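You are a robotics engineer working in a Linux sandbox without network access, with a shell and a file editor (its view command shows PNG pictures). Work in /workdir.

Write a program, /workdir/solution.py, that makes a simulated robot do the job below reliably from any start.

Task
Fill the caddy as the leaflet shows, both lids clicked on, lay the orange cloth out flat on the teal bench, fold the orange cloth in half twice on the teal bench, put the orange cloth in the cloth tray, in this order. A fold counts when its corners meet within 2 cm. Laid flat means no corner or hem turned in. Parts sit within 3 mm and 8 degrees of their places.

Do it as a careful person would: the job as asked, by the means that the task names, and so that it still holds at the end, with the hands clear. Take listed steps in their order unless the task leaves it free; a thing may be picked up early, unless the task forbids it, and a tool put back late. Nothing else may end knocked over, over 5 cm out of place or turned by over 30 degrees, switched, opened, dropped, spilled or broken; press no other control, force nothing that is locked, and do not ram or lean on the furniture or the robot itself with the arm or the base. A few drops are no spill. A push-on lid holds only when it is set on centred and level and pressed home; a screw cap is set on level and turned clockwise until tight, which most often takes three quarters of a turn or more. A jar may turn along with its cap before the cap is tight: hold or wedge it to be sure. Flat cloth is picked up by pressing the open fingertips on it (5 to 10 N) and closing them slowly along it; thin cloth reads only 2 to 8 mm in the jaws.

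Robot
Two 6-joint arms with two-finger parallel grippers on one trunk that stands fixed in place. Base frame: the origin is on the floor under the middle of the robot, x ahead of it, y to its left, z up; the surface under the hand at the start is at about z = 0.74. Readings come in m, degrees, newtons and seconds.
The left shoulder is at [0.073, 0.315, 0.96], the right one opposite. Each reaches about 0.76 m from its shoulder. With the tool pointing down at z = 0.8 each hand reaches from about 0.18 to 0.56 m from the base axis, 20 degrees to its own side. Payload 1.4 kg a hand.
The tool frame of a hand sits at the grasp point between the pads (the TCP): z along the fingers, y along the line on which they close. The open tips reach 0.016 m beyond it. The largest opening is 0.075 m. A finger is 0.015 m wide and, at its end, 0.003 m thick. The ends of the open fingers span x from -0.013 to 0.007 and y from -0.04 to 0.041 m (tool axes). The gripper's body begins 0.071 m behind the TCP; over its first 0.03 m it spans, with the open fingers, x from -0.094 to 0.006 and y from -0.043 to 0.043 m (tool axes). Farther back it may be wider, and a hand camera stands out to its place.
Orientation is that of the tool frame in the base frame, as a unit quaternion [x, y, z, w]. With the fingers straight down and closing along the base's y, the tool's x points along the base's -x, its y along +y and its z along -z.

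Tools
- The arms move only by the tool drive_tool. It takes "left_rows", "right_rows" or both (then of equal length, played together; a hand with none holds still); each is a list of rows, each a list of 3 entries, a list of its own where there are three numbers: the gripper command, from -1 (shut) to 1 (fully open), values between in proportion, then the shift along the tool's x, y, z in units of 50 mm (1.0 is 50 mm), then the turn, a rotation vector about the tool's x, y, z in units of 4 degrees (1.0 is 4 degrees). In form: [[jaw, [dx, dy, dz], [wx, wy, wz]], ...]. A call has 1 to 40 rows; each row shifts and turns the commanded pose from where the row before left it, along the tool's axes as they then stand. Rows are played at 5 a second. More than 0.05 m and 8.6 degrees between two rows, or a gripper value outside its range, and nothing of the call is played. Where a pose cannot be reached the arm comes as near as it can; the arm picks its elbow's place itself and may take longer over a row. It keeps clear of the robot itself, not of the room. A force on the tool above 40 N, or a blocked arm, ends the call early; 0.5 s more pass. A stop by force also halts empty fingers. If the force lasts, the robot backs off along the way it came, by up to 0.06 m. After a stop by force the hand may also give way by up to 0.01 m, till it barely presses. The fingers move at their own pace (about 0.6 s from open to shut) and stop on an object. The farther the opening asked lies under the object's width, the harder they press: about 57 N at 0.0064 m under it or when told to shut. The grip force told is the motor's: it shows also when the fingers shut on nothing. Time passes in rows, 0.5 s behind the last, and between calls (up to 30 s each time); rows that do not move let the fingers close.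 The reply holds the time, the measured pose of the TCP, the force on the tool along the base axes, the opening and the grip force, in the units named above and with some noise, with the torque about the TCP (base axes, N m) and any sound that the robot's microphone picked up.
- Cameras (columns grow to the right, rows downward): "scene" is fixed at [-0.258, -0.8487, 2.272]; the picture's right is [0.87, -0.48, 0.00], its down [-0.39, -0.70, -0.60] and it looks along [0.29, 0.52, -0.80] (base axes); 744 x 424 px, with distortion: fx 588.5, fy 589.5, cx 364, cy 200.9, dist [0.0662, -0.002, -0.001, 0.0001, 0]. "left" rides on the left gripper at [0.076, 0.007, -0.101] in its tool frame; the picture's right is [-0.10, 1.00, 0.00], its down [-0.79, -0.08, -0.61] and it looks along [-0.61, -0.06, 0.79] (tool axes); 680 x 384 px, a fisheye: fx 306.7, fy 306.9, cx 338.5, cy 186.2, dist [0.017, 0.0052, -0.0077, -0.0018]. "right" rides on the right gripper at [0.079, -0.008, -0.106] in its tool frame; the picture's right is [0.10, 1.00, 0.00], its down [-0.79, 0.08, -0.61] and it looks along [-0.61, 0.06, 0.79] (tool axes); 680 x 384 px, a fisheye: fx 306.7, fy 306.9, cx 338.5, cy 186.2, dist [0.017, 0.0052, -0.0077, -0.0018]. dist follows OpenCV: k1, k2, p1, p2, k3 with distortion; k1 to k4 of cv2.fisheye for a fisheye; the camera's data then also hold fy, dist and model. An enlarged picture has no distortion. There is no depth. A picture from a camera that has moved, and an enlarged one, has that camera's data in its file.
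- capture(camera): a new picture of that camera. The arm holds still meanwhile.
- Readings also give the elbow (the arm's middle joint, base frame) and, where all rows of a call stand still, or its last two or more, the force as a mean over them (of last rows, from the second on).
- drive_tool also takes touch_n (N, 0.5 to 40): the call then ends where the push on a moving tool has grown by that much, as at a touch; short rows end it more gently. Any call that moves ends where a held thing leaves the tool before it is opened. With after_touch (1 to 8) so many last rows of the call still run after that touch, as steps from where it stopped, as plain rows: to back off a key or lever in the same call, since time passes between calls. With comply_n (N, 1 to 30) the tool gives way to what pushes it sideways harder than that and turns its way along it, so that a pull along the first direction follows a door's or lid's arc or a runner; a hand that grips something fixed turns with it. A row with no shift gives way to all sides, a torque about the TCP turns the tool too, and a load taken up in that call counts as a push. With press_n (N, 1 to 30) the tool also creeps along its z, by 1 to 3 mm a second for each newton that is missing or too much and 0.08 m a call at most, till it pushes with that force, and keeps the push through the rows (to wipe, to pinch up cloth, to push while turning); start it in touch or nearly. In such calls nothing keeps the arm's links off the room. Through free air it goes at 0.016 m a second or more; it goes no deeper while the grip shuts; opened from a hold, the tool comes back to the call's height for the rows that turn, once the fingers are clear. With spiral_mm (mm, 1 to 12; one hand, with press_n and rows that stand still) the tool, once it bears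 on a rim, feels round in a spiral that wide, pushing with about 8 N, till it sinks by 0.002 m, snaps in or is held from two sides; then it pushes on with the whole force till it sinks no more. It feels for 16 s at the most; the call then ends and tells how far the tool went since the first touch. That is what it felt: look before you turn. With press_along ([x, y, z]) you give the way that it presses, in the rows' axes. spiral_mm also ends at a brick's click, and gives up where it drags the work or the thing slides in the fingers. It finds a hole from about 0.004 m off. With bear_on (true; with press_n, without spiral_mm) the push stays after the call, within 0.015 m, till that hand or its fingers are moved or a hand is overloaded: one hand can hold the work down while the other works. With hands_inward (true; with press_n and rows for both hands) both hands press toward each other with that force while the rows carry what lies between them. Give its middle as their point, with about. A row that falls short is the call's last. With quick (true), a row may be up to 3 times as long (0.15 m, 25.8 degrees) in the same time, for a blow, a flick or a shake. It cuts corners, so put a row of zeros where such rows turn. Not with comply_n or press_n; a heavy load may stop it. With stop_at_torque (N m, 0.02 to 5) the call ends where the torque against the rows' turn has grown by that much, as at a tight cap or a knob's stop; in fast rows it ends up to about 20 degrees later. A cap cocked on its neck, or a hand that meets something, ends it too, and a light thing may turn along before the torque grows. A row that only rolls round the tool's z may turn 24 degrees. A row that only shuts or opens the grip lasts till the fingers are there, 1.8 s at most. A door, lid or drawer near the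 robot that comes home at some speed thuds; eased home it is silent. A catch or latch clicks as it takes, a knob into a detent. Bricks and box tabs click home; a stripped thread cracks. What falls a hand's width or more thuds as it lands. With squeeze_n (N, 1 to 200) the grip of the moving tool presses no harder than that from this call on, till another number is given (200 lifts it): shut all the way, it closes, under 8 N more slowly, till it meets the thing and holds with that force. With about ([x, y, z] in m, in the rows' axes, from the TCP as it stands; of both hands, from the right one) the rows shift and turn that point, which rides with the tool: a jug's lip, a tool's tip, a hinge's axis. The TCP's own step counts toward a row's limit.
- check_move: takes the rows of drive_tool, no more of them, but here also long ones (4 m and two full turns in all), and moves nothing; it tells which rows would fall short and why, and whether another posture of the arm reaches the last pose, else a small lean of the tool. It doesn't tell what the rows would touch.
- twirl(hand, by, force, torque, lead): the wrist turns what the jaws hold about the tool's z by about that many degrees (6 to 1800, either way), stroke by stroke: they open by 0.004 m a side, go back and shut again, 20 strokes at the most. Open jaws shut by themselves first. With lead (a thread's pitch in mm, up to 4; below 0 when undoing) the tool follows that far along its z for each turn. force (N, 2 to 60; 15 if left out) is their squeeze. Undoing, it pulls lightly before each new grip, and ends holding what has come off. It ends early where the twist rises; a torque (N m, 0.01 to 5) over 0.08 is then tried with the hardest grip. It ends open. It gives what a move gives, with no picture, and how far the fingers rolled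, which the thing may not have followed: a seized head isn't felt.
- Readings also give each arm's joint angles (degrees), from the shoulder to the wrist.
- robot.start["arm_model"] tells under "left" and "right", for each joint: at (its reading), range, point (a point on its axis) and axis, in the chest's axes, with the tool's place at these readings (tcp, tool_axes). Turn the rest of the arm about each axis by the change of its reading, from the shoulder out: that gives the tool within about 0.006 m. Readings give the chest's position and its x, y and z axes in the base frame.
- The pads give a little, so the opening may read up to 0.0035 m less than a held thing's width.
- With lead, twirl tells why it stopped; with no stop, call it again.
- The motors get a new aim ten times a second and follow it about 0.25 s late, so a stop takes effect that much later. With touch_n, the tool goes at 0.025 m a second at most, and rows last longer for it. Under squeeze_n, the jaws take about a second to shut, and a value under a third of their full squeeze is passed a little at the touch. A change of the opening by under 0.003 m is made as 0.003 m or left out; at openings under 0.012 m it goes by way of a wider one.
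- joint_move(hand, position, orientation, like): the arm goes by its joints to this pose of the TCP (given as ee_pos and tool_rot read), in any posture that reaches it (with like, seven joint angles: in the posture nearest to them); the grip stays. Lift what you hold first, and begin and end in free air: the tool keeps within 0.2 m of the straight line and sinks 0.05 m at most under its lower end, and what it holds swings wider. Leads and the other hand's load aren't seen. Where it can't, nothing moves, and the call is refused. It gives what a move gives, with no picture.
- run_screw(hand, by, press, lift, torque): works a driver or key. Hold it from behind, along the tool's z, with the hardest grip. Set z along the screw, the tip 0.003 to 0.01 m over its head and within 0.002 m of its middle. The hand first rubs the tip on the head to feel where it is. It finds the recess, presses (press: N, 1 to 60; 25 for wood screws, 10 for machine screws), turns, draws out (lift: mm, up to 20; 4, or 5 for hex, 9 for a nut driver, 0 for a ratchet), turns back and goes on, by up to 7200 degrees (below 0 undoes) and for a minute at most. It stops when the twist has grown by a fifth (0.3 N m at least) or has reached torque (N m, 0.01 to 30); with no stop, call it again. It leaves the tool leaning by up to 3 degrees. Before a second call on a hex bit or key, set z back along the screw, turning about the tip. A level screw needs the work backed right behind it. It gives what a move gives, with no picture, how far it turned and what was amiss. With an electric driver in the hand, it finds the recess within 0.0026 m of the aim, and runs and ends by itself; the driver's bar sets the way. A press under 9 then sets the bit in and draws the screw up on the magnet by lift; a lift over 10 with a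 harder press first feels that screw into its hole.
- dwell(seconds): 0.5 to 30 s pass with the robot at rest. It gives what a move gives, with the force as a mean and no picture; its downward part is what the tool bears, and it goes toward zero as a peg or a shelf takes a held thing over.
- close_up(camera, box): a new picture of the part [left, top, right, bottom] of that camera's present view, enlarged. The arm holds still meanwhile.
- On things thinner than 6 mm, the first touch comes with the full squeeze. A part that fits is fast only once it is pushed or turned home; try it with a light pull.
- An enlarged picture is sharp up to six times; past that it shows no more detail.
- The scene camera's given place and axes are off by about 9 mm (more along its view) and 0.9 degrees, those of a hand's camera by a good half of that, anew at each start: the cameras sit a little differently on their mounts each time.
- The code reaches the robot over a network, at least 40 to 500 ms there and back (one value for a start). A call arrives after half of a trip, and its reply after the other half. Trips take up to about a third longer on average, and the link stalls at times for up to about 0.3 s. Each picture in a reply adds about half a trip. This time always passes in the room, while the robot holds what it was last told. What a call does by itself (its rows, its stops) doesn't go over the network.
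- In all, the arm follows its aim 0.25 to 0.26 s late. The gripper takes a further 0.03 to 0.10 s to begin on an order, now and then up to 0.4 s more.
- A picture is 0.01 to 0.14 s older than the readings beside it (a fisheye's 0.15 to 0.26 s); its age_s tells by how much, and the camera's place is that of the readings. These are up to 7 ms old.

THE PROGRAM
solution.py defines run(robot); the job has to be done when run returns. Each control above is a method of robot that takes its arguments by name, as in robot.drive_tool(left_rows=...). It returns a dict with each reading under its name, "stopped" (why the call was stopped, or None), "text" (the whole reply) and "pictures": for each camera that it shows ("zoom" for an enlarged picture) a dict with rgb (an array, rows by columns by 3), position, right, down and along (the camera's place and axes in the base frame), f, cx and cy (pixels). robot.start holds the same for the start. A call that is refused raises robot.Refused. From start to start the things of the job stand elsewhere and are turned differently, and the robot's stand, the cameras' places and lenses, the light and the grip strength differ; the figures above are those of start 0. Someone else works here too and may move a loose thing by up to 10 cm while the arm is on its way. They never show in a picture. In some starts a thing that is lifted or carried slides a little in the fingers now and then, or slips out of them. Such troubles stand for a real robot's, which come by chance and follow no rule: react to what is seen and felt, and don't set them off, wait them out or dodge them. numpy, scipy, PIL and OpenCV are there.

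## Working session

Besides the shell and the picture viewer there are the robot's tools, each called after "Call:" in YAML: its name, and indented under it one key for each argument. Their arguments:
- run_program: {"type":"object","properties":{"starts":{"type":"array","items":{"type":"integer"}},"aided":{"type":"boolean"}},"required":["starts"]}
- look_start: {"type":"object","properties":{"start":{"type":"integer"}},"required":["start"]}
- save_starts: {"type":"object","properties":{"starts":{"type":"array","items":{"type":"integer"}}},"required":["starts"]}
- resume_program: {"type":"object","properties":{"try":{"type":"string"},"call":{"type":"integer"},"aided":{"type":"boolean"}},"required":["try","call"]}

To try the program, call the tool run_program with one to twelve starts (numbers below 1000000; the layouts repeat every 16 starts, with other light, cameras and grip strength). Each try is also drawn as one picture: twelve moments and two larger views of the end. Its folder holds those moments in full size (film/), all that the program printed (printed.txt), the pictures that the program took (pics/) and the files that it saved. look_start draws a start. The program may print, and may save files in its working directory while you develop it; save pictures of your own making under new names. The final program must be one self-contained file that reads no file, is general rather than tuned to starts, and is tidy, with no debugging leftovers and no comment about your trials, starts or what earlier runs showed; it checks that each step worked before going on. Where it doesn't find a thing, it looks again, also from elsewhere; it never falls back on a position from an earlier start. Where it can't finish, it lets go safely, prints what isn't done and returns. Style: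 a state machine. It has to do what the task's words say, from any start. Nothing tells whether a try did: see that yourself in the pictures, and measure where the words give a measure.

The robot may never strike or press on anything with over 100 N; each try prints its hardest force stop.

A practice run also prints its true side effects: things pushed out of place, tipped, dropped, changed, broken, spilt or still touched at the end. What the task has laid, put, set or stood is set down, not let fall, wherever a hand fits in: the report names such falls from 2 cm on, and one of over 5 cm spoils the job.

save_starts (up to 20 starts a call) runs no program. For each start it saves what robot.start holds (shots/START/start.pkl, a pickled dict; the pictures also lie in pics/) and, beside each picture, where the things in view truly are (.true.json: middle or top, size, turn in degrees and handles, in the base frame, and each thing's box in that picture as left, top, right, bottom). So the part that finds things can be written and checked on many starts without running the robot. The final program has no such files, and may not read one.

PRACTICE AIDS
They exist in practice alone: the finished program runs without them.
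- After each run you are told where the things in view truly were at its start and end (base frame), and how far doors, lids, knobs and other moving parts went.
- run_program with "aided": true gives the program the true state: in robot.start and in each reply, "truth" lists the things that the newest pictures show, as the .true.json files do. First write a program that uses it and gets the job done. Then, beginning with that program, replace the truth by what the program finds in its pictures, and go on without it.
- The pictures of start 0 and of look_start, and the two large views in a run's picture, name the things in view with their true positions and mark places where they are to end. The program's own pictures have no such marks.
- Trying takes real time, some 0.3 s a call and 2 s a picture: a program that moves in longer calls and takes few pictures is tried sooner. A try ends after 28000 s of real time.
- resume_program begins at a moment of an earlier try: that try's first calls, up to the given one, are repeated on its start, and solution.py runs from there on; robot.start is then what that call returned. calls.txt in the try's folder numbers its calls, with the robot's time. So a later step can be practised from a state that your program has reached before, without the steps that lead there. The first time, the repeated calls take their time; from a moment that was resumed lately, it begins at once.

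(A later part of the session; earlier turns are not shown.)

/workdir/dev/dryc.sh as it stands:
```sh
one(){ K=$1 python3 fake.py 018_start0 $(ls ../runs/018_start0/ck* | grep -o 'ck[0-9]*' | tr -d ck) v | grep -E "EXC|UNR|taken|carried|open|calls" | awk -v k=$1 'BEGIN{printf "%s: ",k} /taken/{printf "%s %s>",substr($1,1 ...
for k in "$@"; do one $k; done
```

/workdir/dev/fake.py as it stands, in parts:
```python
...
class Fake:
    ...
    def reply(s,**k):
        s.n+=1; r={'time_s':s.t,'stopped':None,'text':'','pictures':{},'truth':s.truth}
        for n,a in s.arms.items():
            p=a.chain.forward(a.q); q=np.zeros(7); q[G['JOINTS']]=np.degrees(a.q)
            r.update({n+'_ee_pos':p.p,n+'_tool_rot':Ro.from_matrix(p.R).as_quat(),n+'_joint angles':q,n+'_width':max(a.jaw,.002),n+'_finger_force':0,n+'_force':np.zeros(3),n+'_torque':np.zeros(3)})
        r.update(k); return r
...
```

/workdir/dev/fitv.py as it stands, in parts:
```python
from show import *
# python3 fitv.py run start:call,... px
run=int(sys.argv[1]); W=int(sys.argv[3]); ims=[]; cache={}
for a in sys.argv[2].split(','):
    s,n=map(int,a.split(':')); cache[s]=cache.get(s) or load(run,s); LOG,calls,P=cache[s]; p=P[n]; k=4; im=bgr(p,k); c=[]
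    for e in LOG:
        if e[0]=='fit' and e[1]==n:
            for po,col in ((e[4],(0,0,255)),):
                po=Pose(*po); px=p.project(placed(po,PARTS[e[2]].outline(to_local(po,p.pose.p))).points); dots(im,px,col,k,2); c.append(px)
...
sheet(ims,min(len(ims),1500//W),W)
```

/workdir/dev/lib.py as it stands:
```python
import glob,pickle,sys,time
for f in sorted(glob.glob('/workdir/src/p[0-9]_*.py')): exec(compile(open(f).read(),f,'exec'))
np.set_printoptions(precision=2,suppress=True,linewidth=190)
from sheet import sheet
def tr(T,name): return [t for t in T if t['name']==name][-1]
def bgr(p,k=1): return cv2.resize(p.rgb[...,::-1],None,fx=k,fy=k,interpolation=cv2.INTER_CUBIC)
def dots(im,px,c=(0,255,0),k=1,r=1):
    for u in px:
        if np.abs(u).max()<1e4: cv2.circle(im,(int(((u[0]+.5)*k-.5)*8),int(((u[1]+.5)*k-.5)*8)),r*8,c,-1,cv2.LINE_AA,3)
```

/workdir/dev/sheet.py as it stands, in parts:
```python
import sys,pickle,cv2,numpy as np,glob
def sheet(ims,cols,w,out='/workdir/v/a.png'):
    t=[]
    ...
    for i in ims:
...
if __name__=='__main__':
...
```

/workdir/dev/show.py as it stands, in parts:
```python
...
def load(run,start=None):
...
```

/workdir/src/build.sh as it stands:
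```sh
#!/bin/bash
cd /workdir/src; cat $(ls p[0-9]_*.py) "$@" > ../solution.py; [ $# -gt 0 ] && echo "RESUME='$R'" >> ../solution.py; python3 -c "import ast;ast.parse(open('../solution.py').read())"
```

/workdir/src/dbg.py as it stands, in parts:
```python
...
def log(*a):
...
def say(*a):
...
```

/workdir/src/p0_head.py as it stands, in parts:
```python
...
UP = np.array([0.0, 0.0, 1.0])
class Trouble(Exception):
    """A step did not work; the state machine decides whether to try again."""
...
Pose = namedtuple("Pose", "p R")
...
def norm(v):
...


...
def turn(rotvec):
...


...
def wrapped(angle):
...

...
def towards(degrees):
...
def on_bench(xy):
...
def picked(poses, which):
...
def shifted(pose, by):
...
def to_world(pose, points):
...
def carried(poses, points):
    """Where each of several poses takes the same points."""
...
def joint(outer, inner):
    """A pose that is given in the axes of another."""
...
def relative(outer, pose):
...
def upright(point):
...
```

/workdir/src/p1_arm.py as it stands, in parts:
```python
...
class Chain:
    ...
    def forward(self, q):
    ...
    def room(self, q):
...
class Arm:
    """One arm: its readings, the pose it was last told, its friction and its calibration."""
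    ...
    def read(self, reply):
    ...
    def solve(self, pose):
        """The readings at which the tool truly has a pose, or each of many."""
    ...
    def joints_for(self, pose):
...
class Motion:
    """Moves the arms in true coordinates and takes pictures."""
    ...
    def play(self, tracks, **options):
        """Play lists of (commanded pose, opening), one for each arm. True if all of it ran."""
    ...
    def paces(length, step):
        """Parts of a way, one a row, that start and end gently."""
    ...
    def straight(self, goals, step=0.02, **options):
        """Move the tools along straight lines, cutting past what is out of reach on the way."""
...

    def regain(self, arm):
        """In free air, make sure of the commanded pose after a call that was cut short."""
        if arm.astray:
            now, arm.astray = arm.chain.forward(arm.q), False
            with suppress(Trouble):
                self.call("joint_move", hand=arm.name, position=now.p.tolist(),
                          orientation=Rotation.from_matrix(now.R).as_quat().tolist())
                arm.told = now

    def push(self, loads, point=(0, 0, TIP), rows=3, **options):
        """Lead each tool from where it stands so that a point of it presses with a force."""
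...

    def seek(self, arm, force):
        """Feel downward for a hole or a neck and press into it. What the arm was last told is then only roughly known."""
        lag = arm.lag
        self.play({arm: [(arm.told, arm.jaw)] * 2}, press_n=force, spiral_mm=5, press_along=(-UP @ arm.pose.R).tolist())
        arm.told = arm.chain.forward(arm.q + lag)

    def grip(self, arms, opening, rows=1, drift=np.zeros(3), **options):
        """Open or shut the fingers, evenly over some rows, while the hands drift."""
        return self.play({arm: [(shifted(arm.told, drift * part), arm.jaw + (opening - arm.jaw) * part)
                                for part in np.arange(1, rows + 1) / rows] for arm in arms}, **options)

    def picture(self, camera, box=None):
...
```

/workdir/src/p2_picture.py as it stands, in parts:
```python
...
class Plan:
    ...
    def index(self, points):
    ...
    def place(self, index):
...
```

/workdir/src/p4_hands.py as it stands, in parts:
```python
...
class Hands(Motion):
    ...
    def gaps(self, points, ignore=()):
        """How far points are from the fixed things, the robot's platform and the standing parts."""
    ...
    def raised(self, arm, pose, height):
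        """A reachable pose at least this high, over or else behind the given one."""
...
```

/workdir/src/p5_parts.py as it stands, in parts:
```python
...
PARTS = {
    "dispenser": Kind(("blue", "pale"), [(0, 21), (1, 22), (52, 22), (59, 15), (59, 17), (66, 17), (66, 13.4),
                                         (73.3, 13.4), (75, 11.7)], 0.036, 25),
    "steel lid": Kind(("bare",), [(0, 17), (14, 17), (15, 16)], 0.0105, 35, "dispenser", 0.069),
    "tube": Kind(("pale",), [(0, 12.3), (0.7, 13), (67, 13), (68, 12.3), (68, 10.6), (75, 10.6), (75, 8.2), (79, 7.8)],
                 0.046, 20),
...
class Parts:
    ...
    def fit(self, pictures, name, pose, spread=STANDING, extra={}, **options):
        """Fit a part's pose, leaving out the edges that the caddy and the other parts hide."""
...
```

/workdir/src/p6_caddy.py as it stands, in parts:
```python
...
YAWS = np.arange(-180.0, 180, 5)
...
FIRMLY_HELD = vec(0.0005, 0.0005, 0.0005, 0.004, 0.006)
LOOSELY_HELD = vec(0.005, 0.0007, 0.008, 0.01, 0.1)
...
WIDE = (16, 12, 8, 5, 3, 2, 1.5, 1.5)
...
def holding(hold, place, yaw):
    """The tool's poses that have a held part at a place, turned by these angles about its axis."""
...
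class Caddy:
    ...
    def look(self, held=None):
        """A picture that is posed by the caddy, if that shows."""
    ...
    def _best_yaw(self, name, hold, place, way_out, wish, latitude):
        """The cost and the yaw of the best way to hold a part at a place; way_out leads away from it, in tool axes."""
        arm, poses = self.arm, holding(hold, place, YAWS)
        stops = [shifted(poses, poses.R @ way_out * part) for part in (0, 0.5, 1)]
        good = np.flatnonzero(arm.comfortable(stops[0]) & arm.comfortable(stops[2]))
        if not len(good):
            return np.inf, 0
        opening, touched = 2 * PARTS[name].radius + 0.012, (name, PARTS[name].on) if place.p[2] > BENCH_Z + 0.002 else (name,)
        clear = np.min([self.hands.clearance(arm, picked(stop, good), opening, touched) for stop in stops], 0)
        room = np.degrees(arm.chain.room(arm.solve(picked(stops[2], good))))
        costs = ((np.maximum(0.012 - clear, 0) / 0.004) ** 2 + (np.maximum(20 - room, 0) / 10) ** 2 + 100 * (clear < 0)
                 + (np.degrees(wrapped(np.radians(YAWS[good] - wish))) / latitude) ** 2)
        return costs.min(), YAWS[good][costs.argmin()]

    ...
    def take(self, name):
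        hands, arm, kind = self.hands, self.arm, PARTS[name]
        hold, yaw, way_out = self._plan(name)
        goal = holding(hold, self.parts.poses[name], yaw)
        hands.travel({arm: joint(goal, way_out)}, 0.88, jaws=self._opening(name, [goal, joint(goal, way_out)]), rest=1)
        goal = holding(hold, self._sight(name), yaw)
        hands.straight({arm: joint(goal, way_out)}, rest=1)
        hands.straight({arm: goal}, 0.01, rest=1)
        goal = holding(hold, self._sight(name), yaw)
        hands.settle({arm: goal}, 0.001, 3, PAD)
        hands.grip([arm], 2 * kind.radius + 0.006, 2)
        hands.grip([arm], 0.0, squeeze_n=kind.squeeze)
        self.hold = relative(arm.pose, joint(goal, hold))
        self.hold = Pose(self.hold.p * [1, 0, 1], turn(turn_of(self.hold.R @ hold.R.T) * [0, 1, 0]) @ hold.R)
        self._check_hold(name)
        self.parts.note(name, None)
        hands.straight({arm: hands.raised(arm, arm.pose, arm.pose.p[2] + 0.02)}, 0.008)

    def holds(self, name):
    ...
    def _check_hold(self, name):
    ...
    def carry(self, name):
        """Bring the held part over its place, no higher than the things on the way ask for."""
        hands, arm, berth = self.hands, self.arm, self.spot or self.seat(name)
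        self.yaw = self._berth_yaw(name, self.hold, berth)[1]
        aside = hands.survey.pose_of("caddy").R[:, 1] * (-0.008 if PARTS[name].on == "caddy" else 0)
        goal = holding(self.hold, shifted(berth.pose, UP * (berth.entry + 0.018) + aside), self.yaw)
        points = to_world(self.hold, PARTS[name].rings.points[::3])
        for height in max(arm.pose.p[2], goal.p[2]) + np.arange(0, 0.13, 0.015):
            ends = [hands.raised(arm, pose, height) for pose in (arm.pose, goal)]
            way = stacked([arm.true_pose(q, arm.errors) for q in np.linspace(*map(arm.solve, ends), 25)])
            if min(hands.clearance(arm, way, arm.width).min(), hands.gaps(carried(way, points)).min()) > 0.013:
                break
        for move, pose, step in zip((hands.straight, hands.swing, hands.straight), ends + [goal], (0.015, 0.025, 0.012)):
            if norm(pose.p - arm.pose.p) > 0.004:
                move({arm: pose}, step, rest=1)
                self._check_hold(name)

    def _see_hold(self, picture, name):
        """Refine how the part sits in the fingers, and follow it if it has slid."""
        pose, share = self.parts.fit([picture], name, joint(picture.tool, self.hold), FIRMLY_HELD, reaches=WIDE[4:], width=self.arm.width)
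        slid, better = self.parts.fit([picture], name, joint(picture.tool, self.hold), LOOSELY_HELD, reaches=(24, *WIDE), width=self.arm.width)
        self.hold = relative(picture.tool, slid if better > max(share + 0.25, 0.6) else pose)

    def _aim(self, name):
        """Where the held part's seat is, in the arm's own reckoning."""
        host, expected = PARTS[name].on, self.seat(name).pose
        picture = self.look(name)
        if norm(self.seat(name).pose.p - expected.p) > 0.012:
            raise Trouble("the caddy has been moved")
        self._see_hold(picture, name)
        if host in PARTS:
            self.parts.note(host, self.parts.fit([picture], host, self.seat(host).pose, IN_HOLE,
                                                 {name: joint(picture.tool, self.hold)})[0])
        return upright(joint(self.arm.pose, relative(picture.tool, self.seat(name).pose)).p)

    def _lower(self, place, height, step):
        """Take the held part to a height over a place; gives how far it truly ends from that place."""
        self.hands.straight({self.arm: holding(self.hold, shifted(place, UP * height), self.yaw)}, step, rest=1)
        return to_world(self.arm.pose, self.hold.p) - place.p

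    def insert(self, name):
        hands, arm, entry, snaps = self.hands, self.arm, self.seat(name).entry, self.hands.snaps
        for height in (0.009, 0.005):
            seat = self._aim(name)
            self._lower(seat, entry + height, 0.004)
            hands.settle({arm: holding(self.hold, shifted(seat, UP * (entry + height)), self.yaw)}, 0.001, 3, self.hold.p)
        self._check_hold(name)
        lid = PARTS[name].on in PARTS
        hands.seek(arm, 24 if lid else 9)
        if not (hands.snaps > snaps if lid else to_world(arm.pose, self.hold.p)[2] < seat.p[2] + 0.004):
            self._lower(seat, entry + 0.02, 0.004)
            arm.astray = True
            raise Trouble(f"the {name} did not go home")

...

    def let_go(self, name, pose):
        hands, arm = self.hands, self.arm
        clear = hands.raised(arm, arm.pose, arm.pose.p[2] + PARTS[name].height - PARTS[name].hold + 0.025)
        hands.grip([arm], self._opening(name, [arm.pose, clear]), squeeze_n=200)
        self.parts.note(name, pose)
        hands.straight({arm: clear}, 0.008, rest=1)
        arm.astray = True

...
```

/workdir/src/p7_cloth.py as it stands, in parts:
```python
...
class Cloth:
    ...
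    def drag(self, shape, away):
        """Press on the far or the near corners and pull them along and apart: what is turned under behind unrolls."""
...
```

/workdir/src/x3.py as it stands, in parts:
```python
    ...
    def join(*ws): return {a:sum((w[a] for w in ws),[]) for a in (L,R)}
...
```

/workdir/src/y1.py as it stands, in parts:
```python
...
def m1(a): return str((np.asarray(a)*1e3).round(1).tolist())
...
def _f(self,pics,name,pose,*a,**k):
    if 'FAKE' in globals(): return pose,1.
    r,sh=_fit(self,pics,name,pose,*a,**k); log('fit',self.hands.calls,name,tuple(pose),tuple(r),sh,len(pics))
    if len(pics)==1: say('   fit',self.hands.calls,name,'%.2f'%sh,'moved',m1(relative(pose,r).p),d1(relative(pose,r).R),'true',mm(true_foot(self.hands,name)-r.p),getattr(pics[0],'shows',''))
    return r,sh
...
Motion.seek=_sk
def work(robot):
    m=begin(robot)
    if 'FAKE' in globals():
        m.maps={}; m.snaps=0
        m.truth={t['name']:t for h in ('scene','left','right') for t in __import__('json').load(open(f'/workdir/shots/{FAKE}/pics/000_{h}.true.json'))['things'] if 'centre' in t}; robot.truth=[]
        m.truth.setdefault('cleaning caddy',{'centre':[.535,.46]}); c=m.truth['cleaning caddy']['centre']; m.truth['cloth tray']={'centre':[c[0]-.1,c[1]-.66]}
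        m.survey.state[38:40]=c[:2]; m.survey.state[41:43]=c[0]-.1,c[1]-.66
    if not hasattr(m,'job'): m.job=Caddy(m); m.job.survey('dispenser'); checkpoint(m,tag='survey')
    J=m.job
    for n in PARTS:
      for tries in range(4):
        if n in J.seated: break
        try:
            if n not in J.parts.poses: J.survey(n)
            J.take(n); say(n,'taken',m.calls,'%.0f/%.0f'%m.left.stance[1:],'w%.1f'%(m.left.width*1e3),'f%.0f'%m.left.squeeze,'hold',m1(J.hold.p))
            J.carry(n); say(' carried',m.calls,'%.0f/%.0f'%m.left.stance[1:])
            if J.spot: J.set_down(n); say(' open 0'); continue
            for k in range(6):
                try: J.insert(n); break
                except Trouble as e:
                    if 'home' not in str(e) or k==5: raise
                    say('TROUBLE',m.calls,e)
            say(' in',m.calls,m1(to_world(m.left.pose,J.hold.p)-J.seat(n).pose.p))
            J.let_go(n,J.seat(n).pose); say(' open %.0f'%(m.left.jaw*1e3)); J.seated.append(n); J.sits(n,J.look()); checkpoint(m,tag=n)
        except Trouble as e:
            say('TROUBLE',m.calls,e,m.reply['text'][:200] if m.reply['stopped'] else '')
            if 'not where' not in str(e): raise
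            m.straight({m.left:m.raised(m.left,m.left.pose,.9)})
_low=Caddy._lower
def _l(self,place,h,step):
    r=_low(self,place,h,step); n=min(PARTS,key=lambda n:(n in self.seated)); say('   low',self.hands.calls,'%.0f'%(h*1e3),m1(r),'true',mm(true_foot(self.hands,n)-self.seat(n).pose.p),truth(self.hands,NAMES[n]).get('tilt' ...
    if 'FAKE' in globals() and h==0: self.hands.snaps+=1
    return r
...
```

```bash
cd /workdir/runs; for d in 072_*; do echo == $d; grep -A1 "seek" $d/say.txt | grep -v "^--" | paste - - | sed 's/head pan[^|]*|//; s/stops so far[^|]*//; s/left joints allow[^|]*|//; s/  */ /g' | cut -c1-250; grep "TROUBLE\|EXC\|blower taken" $d/say.txt | cut -c1-200; done
```

```text
== 072_start11
 seek 68 dispenser from [1.4, 2.0, 29.8] to [11.4, 4.3, 17.9] true [3, 2, 18] 7 F [-1.0, -0.0, 7.0] 0 	 the left tool went since the first touch: [-0.0009, -0.0001, -0.0006] | head pan, tilt: [-4.0, 58.1]
 seek 81 dispenser from [-0.4, -1.2, 25.3] to [10.8, 4.2, 18.8] true [2, 2, 18] 6 F [-1.0, 0.0, 7.0] 0 	 the left tool went since the first touch: [-0.0005, 0.0002, -0.0008] | head pan, tilt: [-4.0, 58.1]
 seek 94 dispenser from [-0.9, -2.8, 27.4] to [2.3, -1.7, -0.4] true [-4, -1, 0] 1 F [-2.0, 0.0, 2.0] 0 	 the left tool went since the first touch: [-0.0011, -0.0001, -0.0202] | stopped in row 2 (left hand): it sank and bears again, or is held from t
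 seek 123 steel lid from [-0.2, -0.8, 10.6] to [17.5, 5.6, 6.5] true [12, 3, 5] 10 F [-1.0, 0.0, 8.0] 0 	 the left tool went since the first touch: [0.0004, 0.0001, 0.0006] | head pan, tilt: [-4.0, 58.1]
 seek 134 steel lid from [0.1, -0.7, 12.4] to [26.6, -11.1, -41.0] true [18, -10, -49] 80 F [1.0, -0.0, 7.0] 0 	 the left tool went since the first touch: [0.0216, -0.0117, -0.0458] | head pan, tilt: [-4.0, 58.1]
TROUBLE 69 the dispenser did not go home
TROUBLE 82 the dispenser did not go home
TROUBLE 124 the steel lid did not go home
TROUBLE 135 the steel lid did not go home
TROUBLE 136 the caddy has been moved 
EXC Trouble('the caddy has been moved') [('work', 1920), ('insert', 1483), ('_aim', 1468)]
== 072_start13
 seek 64 dispenser from [-2.1, 1.6, 24.5] to [0.8, 1.8, 22.0] true [-1, 1, 0] 1 F [2.0, -1.0, 8.0] 0 	 the left tool went since the first touch: [0.0018, -0.0012, -0.0021] | head pan, tilt: [-0.8, 62.8]
 seek 77 dispenser from [-0.5, -1.1, 26.2] to [-0.7, 0.3, 22.9] true [-3, 0, 0] 2 F [-0.0, -0.0, 7.0] 0 	 the left tool went since the first touch: [-0.0017, -0.0011, 0.0] | head pan, tilt: [-0.8, 62.8]
 seek 89 dispenser from [-1.3, -0.2, 27.0] to [-0.2, -0.3, 23.4] true [-3, -1, 0] 2 F [-0.0, -0.0, 7.0] 0 	 the left tool went since the first touch: [-0.0011, -0.001, 0.0001] | head pan, tilt: [-0.8, 62.8]
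 seek 100 dispenser from [-0.1, 0.4, 26.4] to [1.2, 2.9, 23.2] true [-1, 1, 0] 1 F [-2.0, -1.0, 8.0] 0 	 the left tool went since the first touch: [0.001, 0.0019, 0.0] | head pan, tilt: [-0.8, 62.8]
 seek 109 dispenser from [0.4, -0.0, 26.6] to [-0.3, -1.0, 23.1] true [-3, 0, 0] 2 F [-1.0, -0.0, 8.0] 0 	 the left tool went since the first touch: [-0.001, -0.0008, -0.0003] | head pan, tilt: [-0.8, 62.8]
 seek 121 dispenser from [1.0, -1.2, 27.0] to [1.5, -0.1, 23.3] true [-2, 0, -1] 3 F [-0.0, -1.0, 8.0] 0 	 the left tool went since the first touch: [-0.0014, -0.0012, -0.0002] | head pan, tilt: [-0.8, 62.8]
TROUBLE 65 the dispenser did not go home
TROUBLE 78 the dispenser did not go home
TROUBLE 90 the dispenser did not go home
TROUBLE 101 the dispenser did not go home
TROUBLE 110 the dispenser did not go home
TROUBLE 122 the dispenser did not go home 
EXC Trouble('the dispenser did not go home') [('work', 1920), ('insert', 1492)]
== 072_start14
 seek 67 dispenser from [-1.6, 0.4, 25.0] to [1.3, 2.5, -0.5] true [-1, 0, 0] 1 F [-1.0, -1.0, 7.0] 0 	 the left tool went since the first touch: [-0.001, -0.0007, 0.0002]
 seek 97 steel lid from [0.3, 0.2, 9.9] to [3.1, -0.5, -0.1] true [1, -1, 0] 0 F [1.0, 0.0, 7.0] 1 	 the left tool went since the first touch: [0.0008, 0.0003, -0.0016] | heard: snap | stopped in row 2 (left hand): it sank and bears again, or is held
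 seek 127 tube from [-1.8, 0.8, 24.6] to [4.3, 4.6, 19.7] true [4, 3, 21] 1 F [-1.0, -1.0, 8.0] 1 	 the left tool went since the first touch: [0.0016, 0.0013, 0.0001]
 seek 138 tube from [-4.0, 0.3, 22.9] to [4.8, 5.4, 20.8] true [2, 4, 20] 4 F [-1.0, -1.0, 8.0] 1 	 the left tool went since the first touch: [-0.0012, 0.0009, 0.0001]
 seek 151 tube from [0.0, 0.1, 26.9] to [8.0, 5.2, 20.2] true [6, 3, 21] 1 F [-1.0, -1.0, 8.0] 1 	 the left tool went since the first touch: [0.0017, 0.0015, 0.0001]
 seek 164 tube from [-2.5, 0.3, 23.8] to [6.7, 4.0, 20.2] true [5, 0, 19] 5 F [-1.0, -1.0, 8.0] 1 	 the left tool went since the first touch: [-0.0016, 0.0012, -0.0003]
 seek 177 tube from [-0.3, -1.6, 26.7] to [7.2, 4.2, 19.2] true [2, 1, 18] 9 F [1.0, -0.0, 8.0] 1 	 the left tool went since the first touch: [-0.0022, 0.001, -0.0004]
 seek 190 tube from [1.0, -0.7, 27.3] to [6.7, 4.0, 19.0] true [5, 2, 21] 1 F [-1.0, -1.0, 8.0] 1 	 the left tool went since the first touch: [0.0016, 0.0016, 0.0001]
TROUBLE 128 the tube did not go home
TROUBLE 139 the tube did not go home
TROUBLE 152 the tube did not go home
TROUBLE 165 the tube did not go home
TROUBLE 178 the tube did not go home
TROUBLE 191 the tube did not go home 
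EXC Trouble('the tube did not go home') [('work', 1920), ('insert', 1492)]
== 072_start3
 seek 65 dispenser from [1.6, 2.2, 26.8] to [5.3, 4.4, 18.5] true [3, 2, 19] 2 F [-1.0, -1.0, 7.0] 0 	 the left tool went since the first touch: [0.0005, 0.0009, -0.0003]
 seek 78 dispenser from [2.3, 0.7, 28.8] to [5.9, -2.3, 6.1] true [4, -2, 2] 11 F [0.0, -0.0, 6.0] 0 	 the left tool went since the first touch: [0.0084, -0.0038, -0.0141] | stopped in row 2 (left hand): it sank and bears again, or is held from two s
 seek 90 dispenser from [-0.8, 0.1, 28.1] to [1.3, 3.6, 21.4] true [1, 2, 20] 2 F [-3.0, -0.0, 7.0] 0 	 the left tool went since the first touch: [-0.0006, 0.0003, -0.0005]
 seek 103 dispenser from [2.2, -1.8, 30.7] to [11.2, 4.6, 20.0] true [8, 3, 18] 6 F [-1.0, 0.0, 7.0] 0 	 the left tool went since the first touch: [-0.0004, 0.0015, -0.0005]
 seek 116 dispenser from [1.8, 1.5, 29.9] to [9.2, 4.1, 20.1] true [5, 2, 18] 6 F [-1.0, 0.0, 7.0] 0 	 the left tool went since the first touch: [-0.002, 0.0005, -0.0007]
 seek 129 dispenser from [0.4, -3.8, 26.7] to [7.7, 3.3, 18.5] true [2, 2, 17] 6 F [-1.0, 0.0, 7.0] 0 	 the left tool went since the first touch: [-0.0042, 0.0011, -0.0012]
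TROUBLE 66 the dispenser did not go home
TROUBLE 79 the dispenser did not go home
TROUBLE 91 the dispenser did not go home
TROUBLE 104 the dispenser did not go home
TROUBLE 117 the dispenser did not go home
TROUBLE 130 the dispenser did not go home 
EXC Trouble('the dispenser did not go home') [('work', 1920), ('insert', 1492)]
== 072_start5
 seek 69 dispenser from [0.1, 2.1, 26.3] to [15.8, 7.5, 19.3] true [10, 4, 18] 7 F [-0.0, -0.0, 6.0] 0 	 the left tool went since the first touch: [-0.0007, 0.0005, -0.0002]
 seek 82 dispenser from [-3.4, -0.8, 24.3] to [4.9, 1.4, 16.7] true [0, -1, 16] 6 F [2.0, -1.0, 7.0] 0 	 the left tool went since the first touch: [0.0027, -0.0011, -0.0032]
 seek 95 dispenser from [0.7, 0.4, 28.4] to [20.2, 7.0, 19.9] true [14, 6, 18] 6 F [-1.0, -1.0, 7.0] 0 	 the left tool went since the first touch: [0.0014, 0.0007, -0.0003]
 seek 103 dispenser from [0.2, 0.8, 26.3] to [23.7, 8.6, 20.6] true [17, 7, 18] 8 F [-1.0, 0.0, 7.0] 0 	 the left tool went since the first touch: [-0.0023, 0.0013, -0.0004]
 seek 116 dispenser from [5.4, 1.5, 31.4] to [10.4, 1.7, 20.4] true [5, 2, 19] 4 F [-4.0, 2.0, 7.0] 0 	 the left tool went since the first touch: [-0.0008, 0.0002, -0.001]
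 seek 127 dispenser from [2.3, -0.1, 28.8] to [24.2, 8.1, 21.4] true [15, 7, 18] 9 F [-1.0, -0.0, 6.0] 0 	 the left tool went since the first touch: [-0.0025, 0.0008, -0.0007]
TROUBLE 70 the dispenser did not go home
TROUBLE 83 the dispenser did not go home
TROUBLE 96 the dispenser did not go home
TROUBLE 104 the dispenser did not go home
TROUBLE 117 the dispenser did not go home
TROUBLE 128 the dispenser did not go home 
EXC Trouble('the dispenser did not go home') [('work', 1920), ('insert', 1492)]
== 072_start9
 seek 63 dispenser from [1.2, 0.7, 26.8] to [10.9, 7.7, 19.1] true [7, 4, 18] 6 F [-1.0, -0.0, 7.0] 0 	 the left tool went since the first touch: [-0.0017, 0.0011, -0.0006]
 seek 76 dispenser from [-1.4, -0.9, 23.5] to [2.0, 1.9, -0.4] true [0, -1, 0] 1 F [-1.0, -1.0, 7.0] 0 	 the left tool went since the first touch: [-0.0009, -0.0009, 0.0002]
 seek 155 steel lid from [0.9, -46.6, -41.6] to [3.6, -45.5, -69.3] true [-110, 140, -74] 0 F [-1.0, -1.0, 7.0] 0 	 the left tool went since the first touch: [0.0014, 0.001, -0.0004]
 seek 183 steel lid from [-1.2, -46.9, 17.5] to [0.8, -47.3, 3.1] true [-111, 140, -74] 0 F [3.0, 1.0, 6.0] 1 	 the left tool went since the first touch: [-0.0017, -0.0016, -0.0066] | heard: snap | stopped in row 2 (left hand): it sank and bears agai
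 seek 213 steel lid from [3.5, -87.3, -39.8] to [10.7, -85.3, -50.6] true [-111, 140, -74] 0 F [-0.0, -0.0, 7.0] 1 	 the left tool went since the first touch: [0.0012, 0.0012, 0.0]
 seek 226 steel lid from [-0.2, -87.8, -43.3] to [2.6, -83.8, -70.5] true [-111, 140, -74] 0 F [-1.0, -2.0, 8.0] 1 	 the left tool went since the first touch: [0.0013, 0.0007, 0.0]
 seek 255 steel lid from [1.6, -131.1, -45.7] to [4.7, -127.2, -68.6] true [-111, 140, -74] 0 F [-0.0, -1.0, 8.0] 1 	 the left tool went since the first touch: [-0.0015, 0.0004, 0.0004]
TROUBLE 64 the dispenser did not go home
TROUBLE 84 the steel lid is not where it was 
TROUBLE 99 the steel lid is not where it was 
TROUBLE 114 the steel lid is not where it was 
TROUBLE 129 the steel lid is not where it was 
TROUBLE 214 the dropper did not go home
blower taken 242 -5/3 w34.3 f24 hold [1.5, -0.0, 49.0]
```

```bash
cd /workdir/runs; sed -n '7,22p' 072_start13/say.txt | cut -c1-130; echo; sed -n '/checkpoint [0-9]* dispenser/,/tube taken/p' 072_start9/say.txt | cut -c1-130 | head -24; cd ../dev; python3 - <<'E'
from show import *
LOG,calls,P=load(72,9)
for e in LOG:
    if e[0]=='call' and e[4].get('stopped') and 'force' in e[4]['stopped']: print(e[1],e[4]['stopped'][:200],e[4]['left_ee_pos'],e[4]['left_force'])
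E
python3 fitv.py 072 13:49,13:55,13:60,13:66,9:84,9:99 330
```

```text
 det steel lid [0, -1, 0]
checkpoint 38 survey t=0
   fit 41 dispenser 0.78 moved [1.7, 2.8, -1.2] [0.2, -0.3] true [-2, -3, 1] []
   fit 44 dispenser 0.69 moved [1.5, -0.1, -0.4] [-0.2, -0.3] true [-3, -3, 0] []
dispenser taken 50 55/8 w44.4 f0 hold [4.3, 0.0, 45.5]
 carried 53 -25/8
   fit 54 dispenser 0.38 moved [-0.8, -0.8, 0.0] [-0.0, -0.1] true [-1, 0, -18] True
   fit 54 dispenser 0.66 moved [-1.4, -0.7, 7.0] [-0.5, -0.3] true [-1, 0, -25] True
   low 55 30 [2.1, -2.2, 45.2] true [2, -4, 21] 1 0
   fit 59 dispenser 0.49 moved [1.1, -0.1, -0.0] [-0.1, 0.1] true [-1, 0, -27] True
   fit 59 dispenser 0.51 moved [0.5, 0.0, 0.5] [0.1, 1.7] true [0, -1, -27] True
   low 60 26 [0.1, 0.4, 43.1] true [0, -1, 17] 5 0
   seek 64 dispenser from [-2.1, 1.6, 24.5] to [0.8, 1.8, 22.0] true [-1, 1, 0] 1 F [2.0, -1.0, 8.0] 0 
      left joints allow a turn about the tool's z of: [70.0, -170.0] | the left tool went since the first touch: [0.0018, -0.0012,
   low 65 41 [-3.2, 0.2, 23.5] true [-2, 1, 0] 0 0
TROUBLE 65 the dispenser did not go home

checkpoint 79 dispenser t=0
   fit 84 steel lid 0.00 moved [0.0, 0.0, 0.0] [0.0, 0.0] true [-77, 23, 0] []
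TROUBLE 84 the steel lid is not where it was 
 det blower [-1, -1, 0]
 det dropper [-1, -1, 0]
 det tube [-1, -1, 0]
 det green lid [-1, -1, 0]
 det steel lid [0, -1, 0]
   fit 96 steel lid 0.44 moved [0.8, 5.5, 0.0] [-0.0, -0.0] true [-1, -6, 0] []
   fit 99 steel lid 0.00 moved [0.0, 0.0, 0.0] [0.0, 0.0] true [-1, -5, 0] []
TROUBLE 99 the steel lid is not where it was 
 det blower [-1, -1, 0]
 det dropper [-1, -1, 0]
 det tube [-2, -1, 0]
 det green lid [-1, -1, 0]
 det steel lid [-1, -1, 0]
   fit 111 steel lid 0.41 moved [-2.8, 5.2, 0.0] [-0.0, -0.0] true [2, -6, 0] []
   fit 114 steel lid 0.00 moved [0.0, 0.0, 0.0] [0.0, 0.0] true [2, -5, 0] []
TROUBLE 114 the steel lid is not where it was 
 det blower [-2, -1, 0]
 det dropper [-1, -1, 0]
 det tube [-2, -1, 0]
 det green lid [-1, -1, 0]
 det steel lid [-1, 0, 0]
256 stopped in row 1 (left hand): the force on the tool passed its limit at 40 N (the readings are from after the stop); the commanded pose is now the measured one [0.5316, 0.3985, 0.7833] [0.3, -0.5, 2.2]Traceback (most recent call last):
  File "/workdir/dev/fitv.py", line 5, in <module>
    s,n=map(int,a.split(':')); cache[s]=cache.get(s) or load(run,s); LOG,calls,P=cache[s]; p=P[n]; k=4; im=bgr(p,k); c=[]
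                                                                                             ~^^^
KeyError: 49
```

```bash
cd /workdir/dev; python3 - <<'E'
from show import *
LOG,calls,P=load(72,13)
for e in LOG:
    if e[0]=='call' and 46<=e[1]<=55 and 'left_width' in e[4]: print(e[1],e[4]['left_width'],e[4]['left_finger_force'],e[4]['left_ee_pos'],e[3].get('squeeze_n'),[t.get('foot_top_z') for t in e[4].get('truth',[]) if 'pump' in t['name']])
LOG,calls,P=load(72,9)
for e in LOG:
    if e[0]=='call' and 254<=e[1]<=257 and 'left_width' in e[4]: print(e[1],e[4]['left_width'],e[4]['left_ee_pos'],e[4]['left_force'],np.round(e[3]['left_rows'][0][1],3),np.round(e[3]['left_rows'][0][2],3))
E
python3 fitv.py 072 13:44,13:54,13:59,9:96,9:99 300
```

```text
46 0.075 0.1 [0.2604, 0.3377, 0.7859] None [[0.74, 0.815]]
47 0.075 0.1 [0.261, 0.3388, 0.7861] None [[0.74, 0.815]]
48 0.0499 0.1 [0.2609, 0.3387, 0.7861] None [[0.74, 0.815]]
49 0.0432 22.0 [0.2608, 0.3387, 0.7861] 25 [[0.74, 0.815]]
50 0.0444 0.0 [0.2591, 0.3387, 0.8044] None [[0.74, 0.815]]
51 0.0428 22.9 [0.2602, 0.338, 0.8894] None [[0.825, 0.9]]
52 0.0428 22.5 [0.4381, 0.4157, 0.8904] None [[0.826, 0.902]]
53 0.0428 22.2 [0.4389, 0.4184, 0.8311] None [[0.767, 0.843]]
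55 0.0428 22.7 [0.4419, 0.4241, 0.829] None [[0.766, 0.841]]
254 0.0343 [0.5353, 0.3929, 0.8187] [-5.1, 0.4, -0.7] [ 0.03  0.01 -0.12] [-0.   -0.   -0.33]
255 0.0343 [0.5363, 0.3956, 0.7955] [-6.0, -2.0, 6.7] [0. 0. 0.] [0. 0. 0.]
256 0.0742 [0.5316, 0.3985, 0.7833] [0.3, -0.5, 2.2] [0. 0. 0.] [0. 0. 0.]
257 0.0742 [0.5356, 0.3971, 0.8729] [-4.1, -1.2, -0.6] [-0.07  0.11 -0.34] [-0.38 -0.21  0.01]
```

View /workdir/v/a.png

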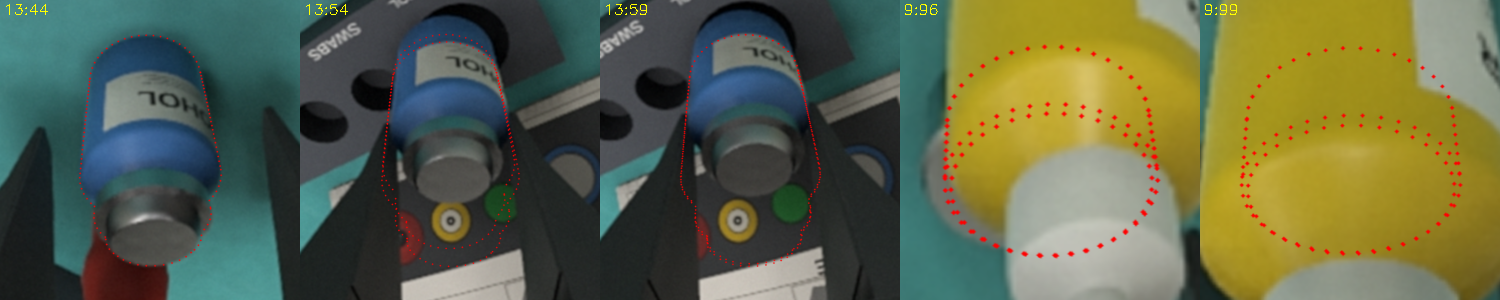

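```bash
cd /workdir/dev; cat lib.py | head -20; cat > lag.py <<'E'
from show import *
def lags(run,s,lo,hi,hand='left'):
    d=glob.glob('/workdir/runs/%03d_start%s'%(run,s))[0]; LOG=pickle.load(open(d+'/log.pkl','rb'))
    st=pickle.load(open('/workdir/shots/%d/start.pkl'%(s%16),'rb')); A=Arm(hand,st); told=None; out=[]
    for e in LOG:
        if e[0]!='call' or hand+'_ee_pos' not in e[4]: continue
        q0=A.q.copy(); A.read(e[4])
        if e[2]=='joint_move' or 'measured one' in e[4]['text']: A.told=A.chain.forward(A.q)
        else:
          for j,dp,dr in e[3].get(hand+'_rows',[]): A.told=Pose(to_world(A.told,np.array(dp)*.05),A.told.R@turn(np.radians(np.array(dr)*4)))
        out.append((e[1],np.degrees(A.q-q0),np.degrees(A.lag),len(e[3].get(hand+'_rows',[]))))
    return [o for o in out if lo<=o[0]<=hi]
if __name__=='__main__':
    for n,dq,lag,k in lags(*map(int,sys.argv[1:5])): print(n,k,' | '.join('%6.2f %5.2f'%(a,b) for a,b in zip(dq,lag)))
E
python3 lag.py 71 3 56 80
```

```text
import glob,pickle,sys,time
for f in sorted(glob.glob('/workdir/src/p[0-9]_*.py')): exec(compile(open(f).read(),f,'exec'))
np.set_printoptions(precision=2,suppress=True,linewidth=190)
from sheet import sheet
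def tr(T,name): return [t for t in T if t['name']==name][-1]
def bgr(p,k=1): return cv2.resize(p.rgb[...,::-1],None,fx=k,fy=k,interpolation=cv2.INTER_CUBIC)
def dots(im,px,c=(0,255,0),k=1,r=1):
    for u in px:
        if np.abs(u).max()<1e4: cv2.circle(im,(int(((u[0]+.5)*k-.5)*8),int(((u[1]+.5)*k-.5)*8)),r*8,c,-1,cv2.LINE_AA,3)
56 13 -27.88 -0.22 |  19.16  1.55 | -34.99 -2.39 |  16.91  1.36 |  -6.71 -0.81 | -37.30 -0.62
58 8  -1.08 -0.26 |   1.74  1.44 |  -0.62 -2.30 |  -0.66 -0.50 |  -0.40 -0.40 |  -1.32 -0.52
59 2  -0.29 -0.16 |  -0.03  1.45 |   0.05 -2.36 |   0.07  1.25 |   0.12  0.43 |  -0.17 -0.35
61 2  -0.00 -0.14 |   0.58  1.55 |  -0.37 -2.32 |   0.14  1.03 |   0.06  0.58 |   0.09 -0.42
62 2   0.02 -0.15 |  -0.05  1.61 |   0.09 -2.34 |  -0.21 -0.41 |   0.04  0.52 |  -0.06 -0.37
63 2  -0.04 -0.12 |   0.08  1.53 |  -0.04 -2.30 |   0.04  1.07 |  -0.08  0.60 |   0.06 -0.44
64 2   0.10  0.02 |   0.01  1.52 |  -0.02 -2.27 |  -0.01  1.08 |  -0.00  0.60 |  -0.03 -0.40
65 9  -0.12 -0.13 |  -0.05  2.31 |   1.08  0.77 |  -0.34 -1.95 |   0.02  0.60 |  -0.02 -0.40
66 9   0.04  0.05 |  -0.22 -2.14 |  -2.86 -2.22 |   2.56  1.13 |   0.01  0.59 |  -0.04 -0.35
68 3   0.14  0.06 |   0.97  1.28 |  -0.20 -2.26 |  -1.40 -0.61 |   0.09  0.71 |   0.03  0.63
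69 2  -0.04  0.12 |  -0.15 -2.08 |  -0.43 -1.84 |   1.09  1.00 |   0.03  0.87 |   0.06  0.55
70 2   0.05  0.07 |  -0.33 -1.75 |   2.51 -1.39 |  -1.09  0.26 |   0.03  0.84 |  -0.00  0.55
71 2   0.03  0.04 |   0.21  1.29 |  -0.64 -3.28 |   0.17  1.84 |   0.24  0.60 |   0.03  0.52
73 2   0.07  0.20 |   0.36  1.24 |  -0.74 -1.97 |   0.63  1.07 |   0.14  0.67 |  -0.05  0.79
74 2   0.01  0.19 |  -0.22 -1.56 |   0.11 -2.02 |  -0.16 -0.40 |   0.00  0.67 |   0.01  0.76
75 2   0.04  0.15 |   0.12  1.23 |  -0.03 -1.99 |  -0.53 -0.21 |   0.08  0.60 |  -0.05  0.80
76 2  -0.03  0.18 |  -0.01  1.22 |   0.03 -2.02 |  -0.06  1.27 |  -0.21 -0.23 |   0.08  0.72
77 9   0.01  0.17 |   0.14  1.79 |   0.47 -0.29 |  -1.25 -0.78 |   0.23  0.60 |  -0.01  0.76
78 7  -0.03  0.20 |  -0.13 -2.16 |  -1.51 -2.74 |   3.17  1.65 |  -0.17 -0.15 |   0.05  0.72
80 3   0.09  0.44 |  -0.02 -2.08 |  -0.57 -2.13 |  -0.70 -0.69 |   0.14  0.67 |  -0.00  1.05
```

```bash
cd /workdir/src && python3 - <<'E'
s=open('p1_arm.py').read()
a=s.index("    def seek(self"); b=s.index("    def grip(self")
s=s[:a]+s[b:]
s=s.replace('''    def regain(self, arm):''','''    def edge_in(self, arm, goal, onward, point, tries):
        """Come to a pose with each joint sliding as it will when the tool goes on from there, so that friction repeats."""
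        self.regain(arm)
        q = arm.joints_for(goal)
        way = arm.solve(shifted(goal, onward)) - q
        side, joints = (way > 0).astype(int), np.arange(6)
        start = q - np.sign(way) * np.maximum(np.abs(way), np.radians(0.6))
        for _ in range(tries):
            lead = arm.drag[side, joints]
            knots = arm.q + arm.lag, start + arm.drag[1 - side, joints], start + lead, q + lead
            parts = int(4 + norm(arm.pose.p - goal.p) / 0.01), 3, 5
            path = np.vstack([np.linspace(a, b, count + 1)[1:] for a, b, count in zip(knots, knots[1:], parts)])
            if not self.play({arm: [(arm.chain.forward(command), arm.jaw) for command in path]}):
                raise Trouble(f"a move was stopped: {self.reply['stopped'] or 'out of reach'}")
            arm.drag[side, joints] = arm.lag
            miss = to_world(arm.pose, point) - to_world(goal, point)
            if norm(miss * [1, 1, 0.4]) < 0.0004:
                break

    def go_on(self, arm, shift, step):
        """Move on the way that the joints are sliding, with the same lead."""
        lead, pose = arm.lag, arm.pose
        return self.play({arm: [(arm.chain.forward(arm.solve(shifted(pose, shift * part)) + lead), arm.jaw)
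                                for part in self.paces(norm(shift), step)]})

    def regain(self, arm):''')
open('p1_arm.py','w').write(s)
s=open('p6_caddy.py').read()
a=s.index("    def _lower(self"); b=s.index("    def let_go")
s=s[:a]+'''    def _height(self, place):
        return to_world(self.arm.pose, self.hold.p)[2] - place.p[2]

    def _hover(self, place, height, tries):
        goal = holding(self.hold, shifted(place, UP * height), self.yaw)
        self.hands.edge_in(self.arm, goal, -0.01 * UP, self.hold.p, tries)

    def _lower(self, place, height):
        """Lower the held part to a height over a place; gives by how much it stays above that."""
        self.hands.go_on(self.arm, UP * (height - self._height(place)), 0.003)
        return self._height(place) - height

    def _press(self, force):
        """Press the held part down, then ease off."""
        hands, arm, before, lead = self.hands, self.arm, self.arm.q, self.arm.lag
        hands.push({arm: -UP * force}, self.hold.p, 3 + int(force / 5))
        pressing, easy = arm.q + arm.lag, arm.q + lead
        hands.play({arm: [(arm.chain.forward(q), arm.jaw) for q in np.linspace(pressing, easy, 5)[1:]]})

    def insert(self, name, attempt):
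        hands, arm, entry, snaps = self.hands, self.arm, self.seat(name).entry, self.hands.snaps
        for height, tries in ((0.007, 1), (0.003, 4)):
            seat = shifted(self._aim(name), towards(137 * attempt) * 0.0012 * (attempt > 1))
            self._hover(seat, entry + height, tries)
        self._check_hold(name)
        if PARTS[name].on in PARTS:
            self._lower(seat, 0.0)
            for force in (18, 26):
                if hands.snaps == snaps and norm((to_world(arm.pose, self.hold.p) - seat.p)[:2]) < 0.004:
                    self._press(force)
            done = hands.snaps > snaps
        else:
            done = self._lower(seat, entry - 0.009) < 0.005 and self._lower(seat, -0.001) < 0.015
            if done:
                self._press(5)
                done = self._height(seat) < 0.004
        if not done:
            hands.straight({arm: holding(self.hold, shifted(seat, UP * (entry + 0.018)), self.yaw)}, 0.005, rest=1)
            raise Trouble(f"the {name} did not go home")

    def set_down(self, name):
        """Stand the held part on the free spot that it has been carried to."""
        self._see_hold(self.hands.look(self.arm), name)
        self._hover(self.spot.pose, 0.006, 1)
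        self._lower(self.spot.pose, -0.003)
        self.let_go(name, upright(on_bench(to_world(self.arm.pose, self.hold.p))))

'''+s[b:]
s=s.replace("self.hands, self.arm, self.arm.q, self.arm.lag","self.hands, self.arm, self.arm.lag").replace("hands, arm, before, lead =","hands, arm, lead =")
s=s.replace("        arm.astray = True\n","")
a=s.index("    def _see_hold"); b=s.index("    def _aim")
s=s[:a]+'''    def _see_hold(self, picture, name):
        """Refine how the part sits in the fingers, and follow it if it has slid."""
        pose, width = joint(picture.tool, self.hold), self.arm.width
        best, share = self.parts.fit([picture], name, pose, FIRMLY_HELD, reaches=WIDE[4:], width=width)
        if share < 0.7:
            slides = np.arange(0, min(PARTS[name].height - PARTS[name].hold, 0.036), 0.006)
            slid, better = max((self.parts.fit([picture], name, shifted(pose, -UP * slide), LOOSELY_HELD, reaches=WIDE, width=width)
                                for slide in slides), key=lambda fit: fit[1])
            if better > max(share + 0.25, 0.6):
                best = slid
        self.hold = relative(picture.tool, best)

'''+s[b:]
s=s.replace('''        hands.straight({arm: hands.raised(arm, arm.pose, arm.pose.p[2] + 0.02)}, 0.008)
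''','''        hands.straight({arm: hands.raised(arm, arm.pose, arm.pose.p[2] + 0.04)}, 0.008, rest=1)
        self._check_hold(name)
        self._see_hold(hands.look(arm), name)
''')
s=s.replace("berth.entry + 0.018) + aside","berth.entry + 0.025) + aside").replace(".min()) > 0.013:",".min()) > 0.02:")
s=s.replace('''        room = np.degrees(arm.chain.room(arm.solve(picked(stops[2], good))))
''','''        room = np.degrees(arm.chain.room(arm.solve(picked(stops[2], good))))
        eyes, middle = carried(picked(poses, good), arm.mount.p[None]), place.p + UP * 0.008
        view = self.hands.gaps(middle + (eyes - middle) * np.linspace(0.1, 0.7, 13)[:, None], (*touched, "caddy", "cloth")).min(1)
''')
s=s.replace('''                 + (np.degrees(wrapped(np.radians(YAWS[good] - wish))) / latitude) ** 2)''','''                 + (np.degrees(wrapped(np.radians(YAWS[good] - wish))) / latitude) ** 2 + 200 * np.clip(0.012 - view, 0, 0.03))''')
open('p6_caddy.py','w').write(s)
s=open('y1.py').read()
s=s.replace("J.insert(n); break","J.insert(n,k); break")
a=s.index("_seek="); b=s.index("def work")
s=s[:a]+'''_edge=Motion.edge_in
def _ed(self,arm,goal,onward,point,tries):
    c=self.calls; _edge(self,arm,goal,onward,point,tries); say('   edge',self.calls,self.calls-c,m1(to_world(arm.pose,point)-to_world(goal,point)))
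Motion.edge_in=_ed
'''+s[b:]
s=s.replace("def _l(self,place,h,step):\n    r=_low(self,place,h,step);","def _l(self,place,h):\n    r=_low(self,place,h);").replace("'%.0f'%(h*1e3),m1(r),","'%.0f'%(h*1e3),m1(to_world(self.arm.pose,self.hold.p)-place.p),")
s=s.replace("if 'FAKE' in globals() and h==0: self.hands.snaps+=1","if 'FAKE' in globals() and h==0: self.hands.snaps+=1")
s=s.replace("    if len(pics)==1: say(","    if len(pics)==1 and not (a and a[0] is LOOSELY_HELD and sh<.55): say(")
open('y1.py','w').write(s)
E
R= ./build.sh dbg.py x0.py y1.py; cd ../dev; bash dryc.sh 13 9
```

```text
13: calls 166 t 273 dis 60/12>-25/12 o75 | ste -60/12>-25/12 o68 | tub -20/-0>-55/-0 o60 | gre -60/-20>-25/-20 o0 | gre -0/12>-50/12 o61 | dro 30/-0>-50/-0 o64 | blo 20/-0>-45/-0 o75 | 
9: calls 147 t 237 dis 30/20>-25/20 o75 | ste 35/20>-20/20 o68 | tub 20/8>-60/8 o60 | gre -70/24>-50/24 o61 | dro 50/4>-50/4 o39 | blo -5/4>-50/4 o75 | 
```

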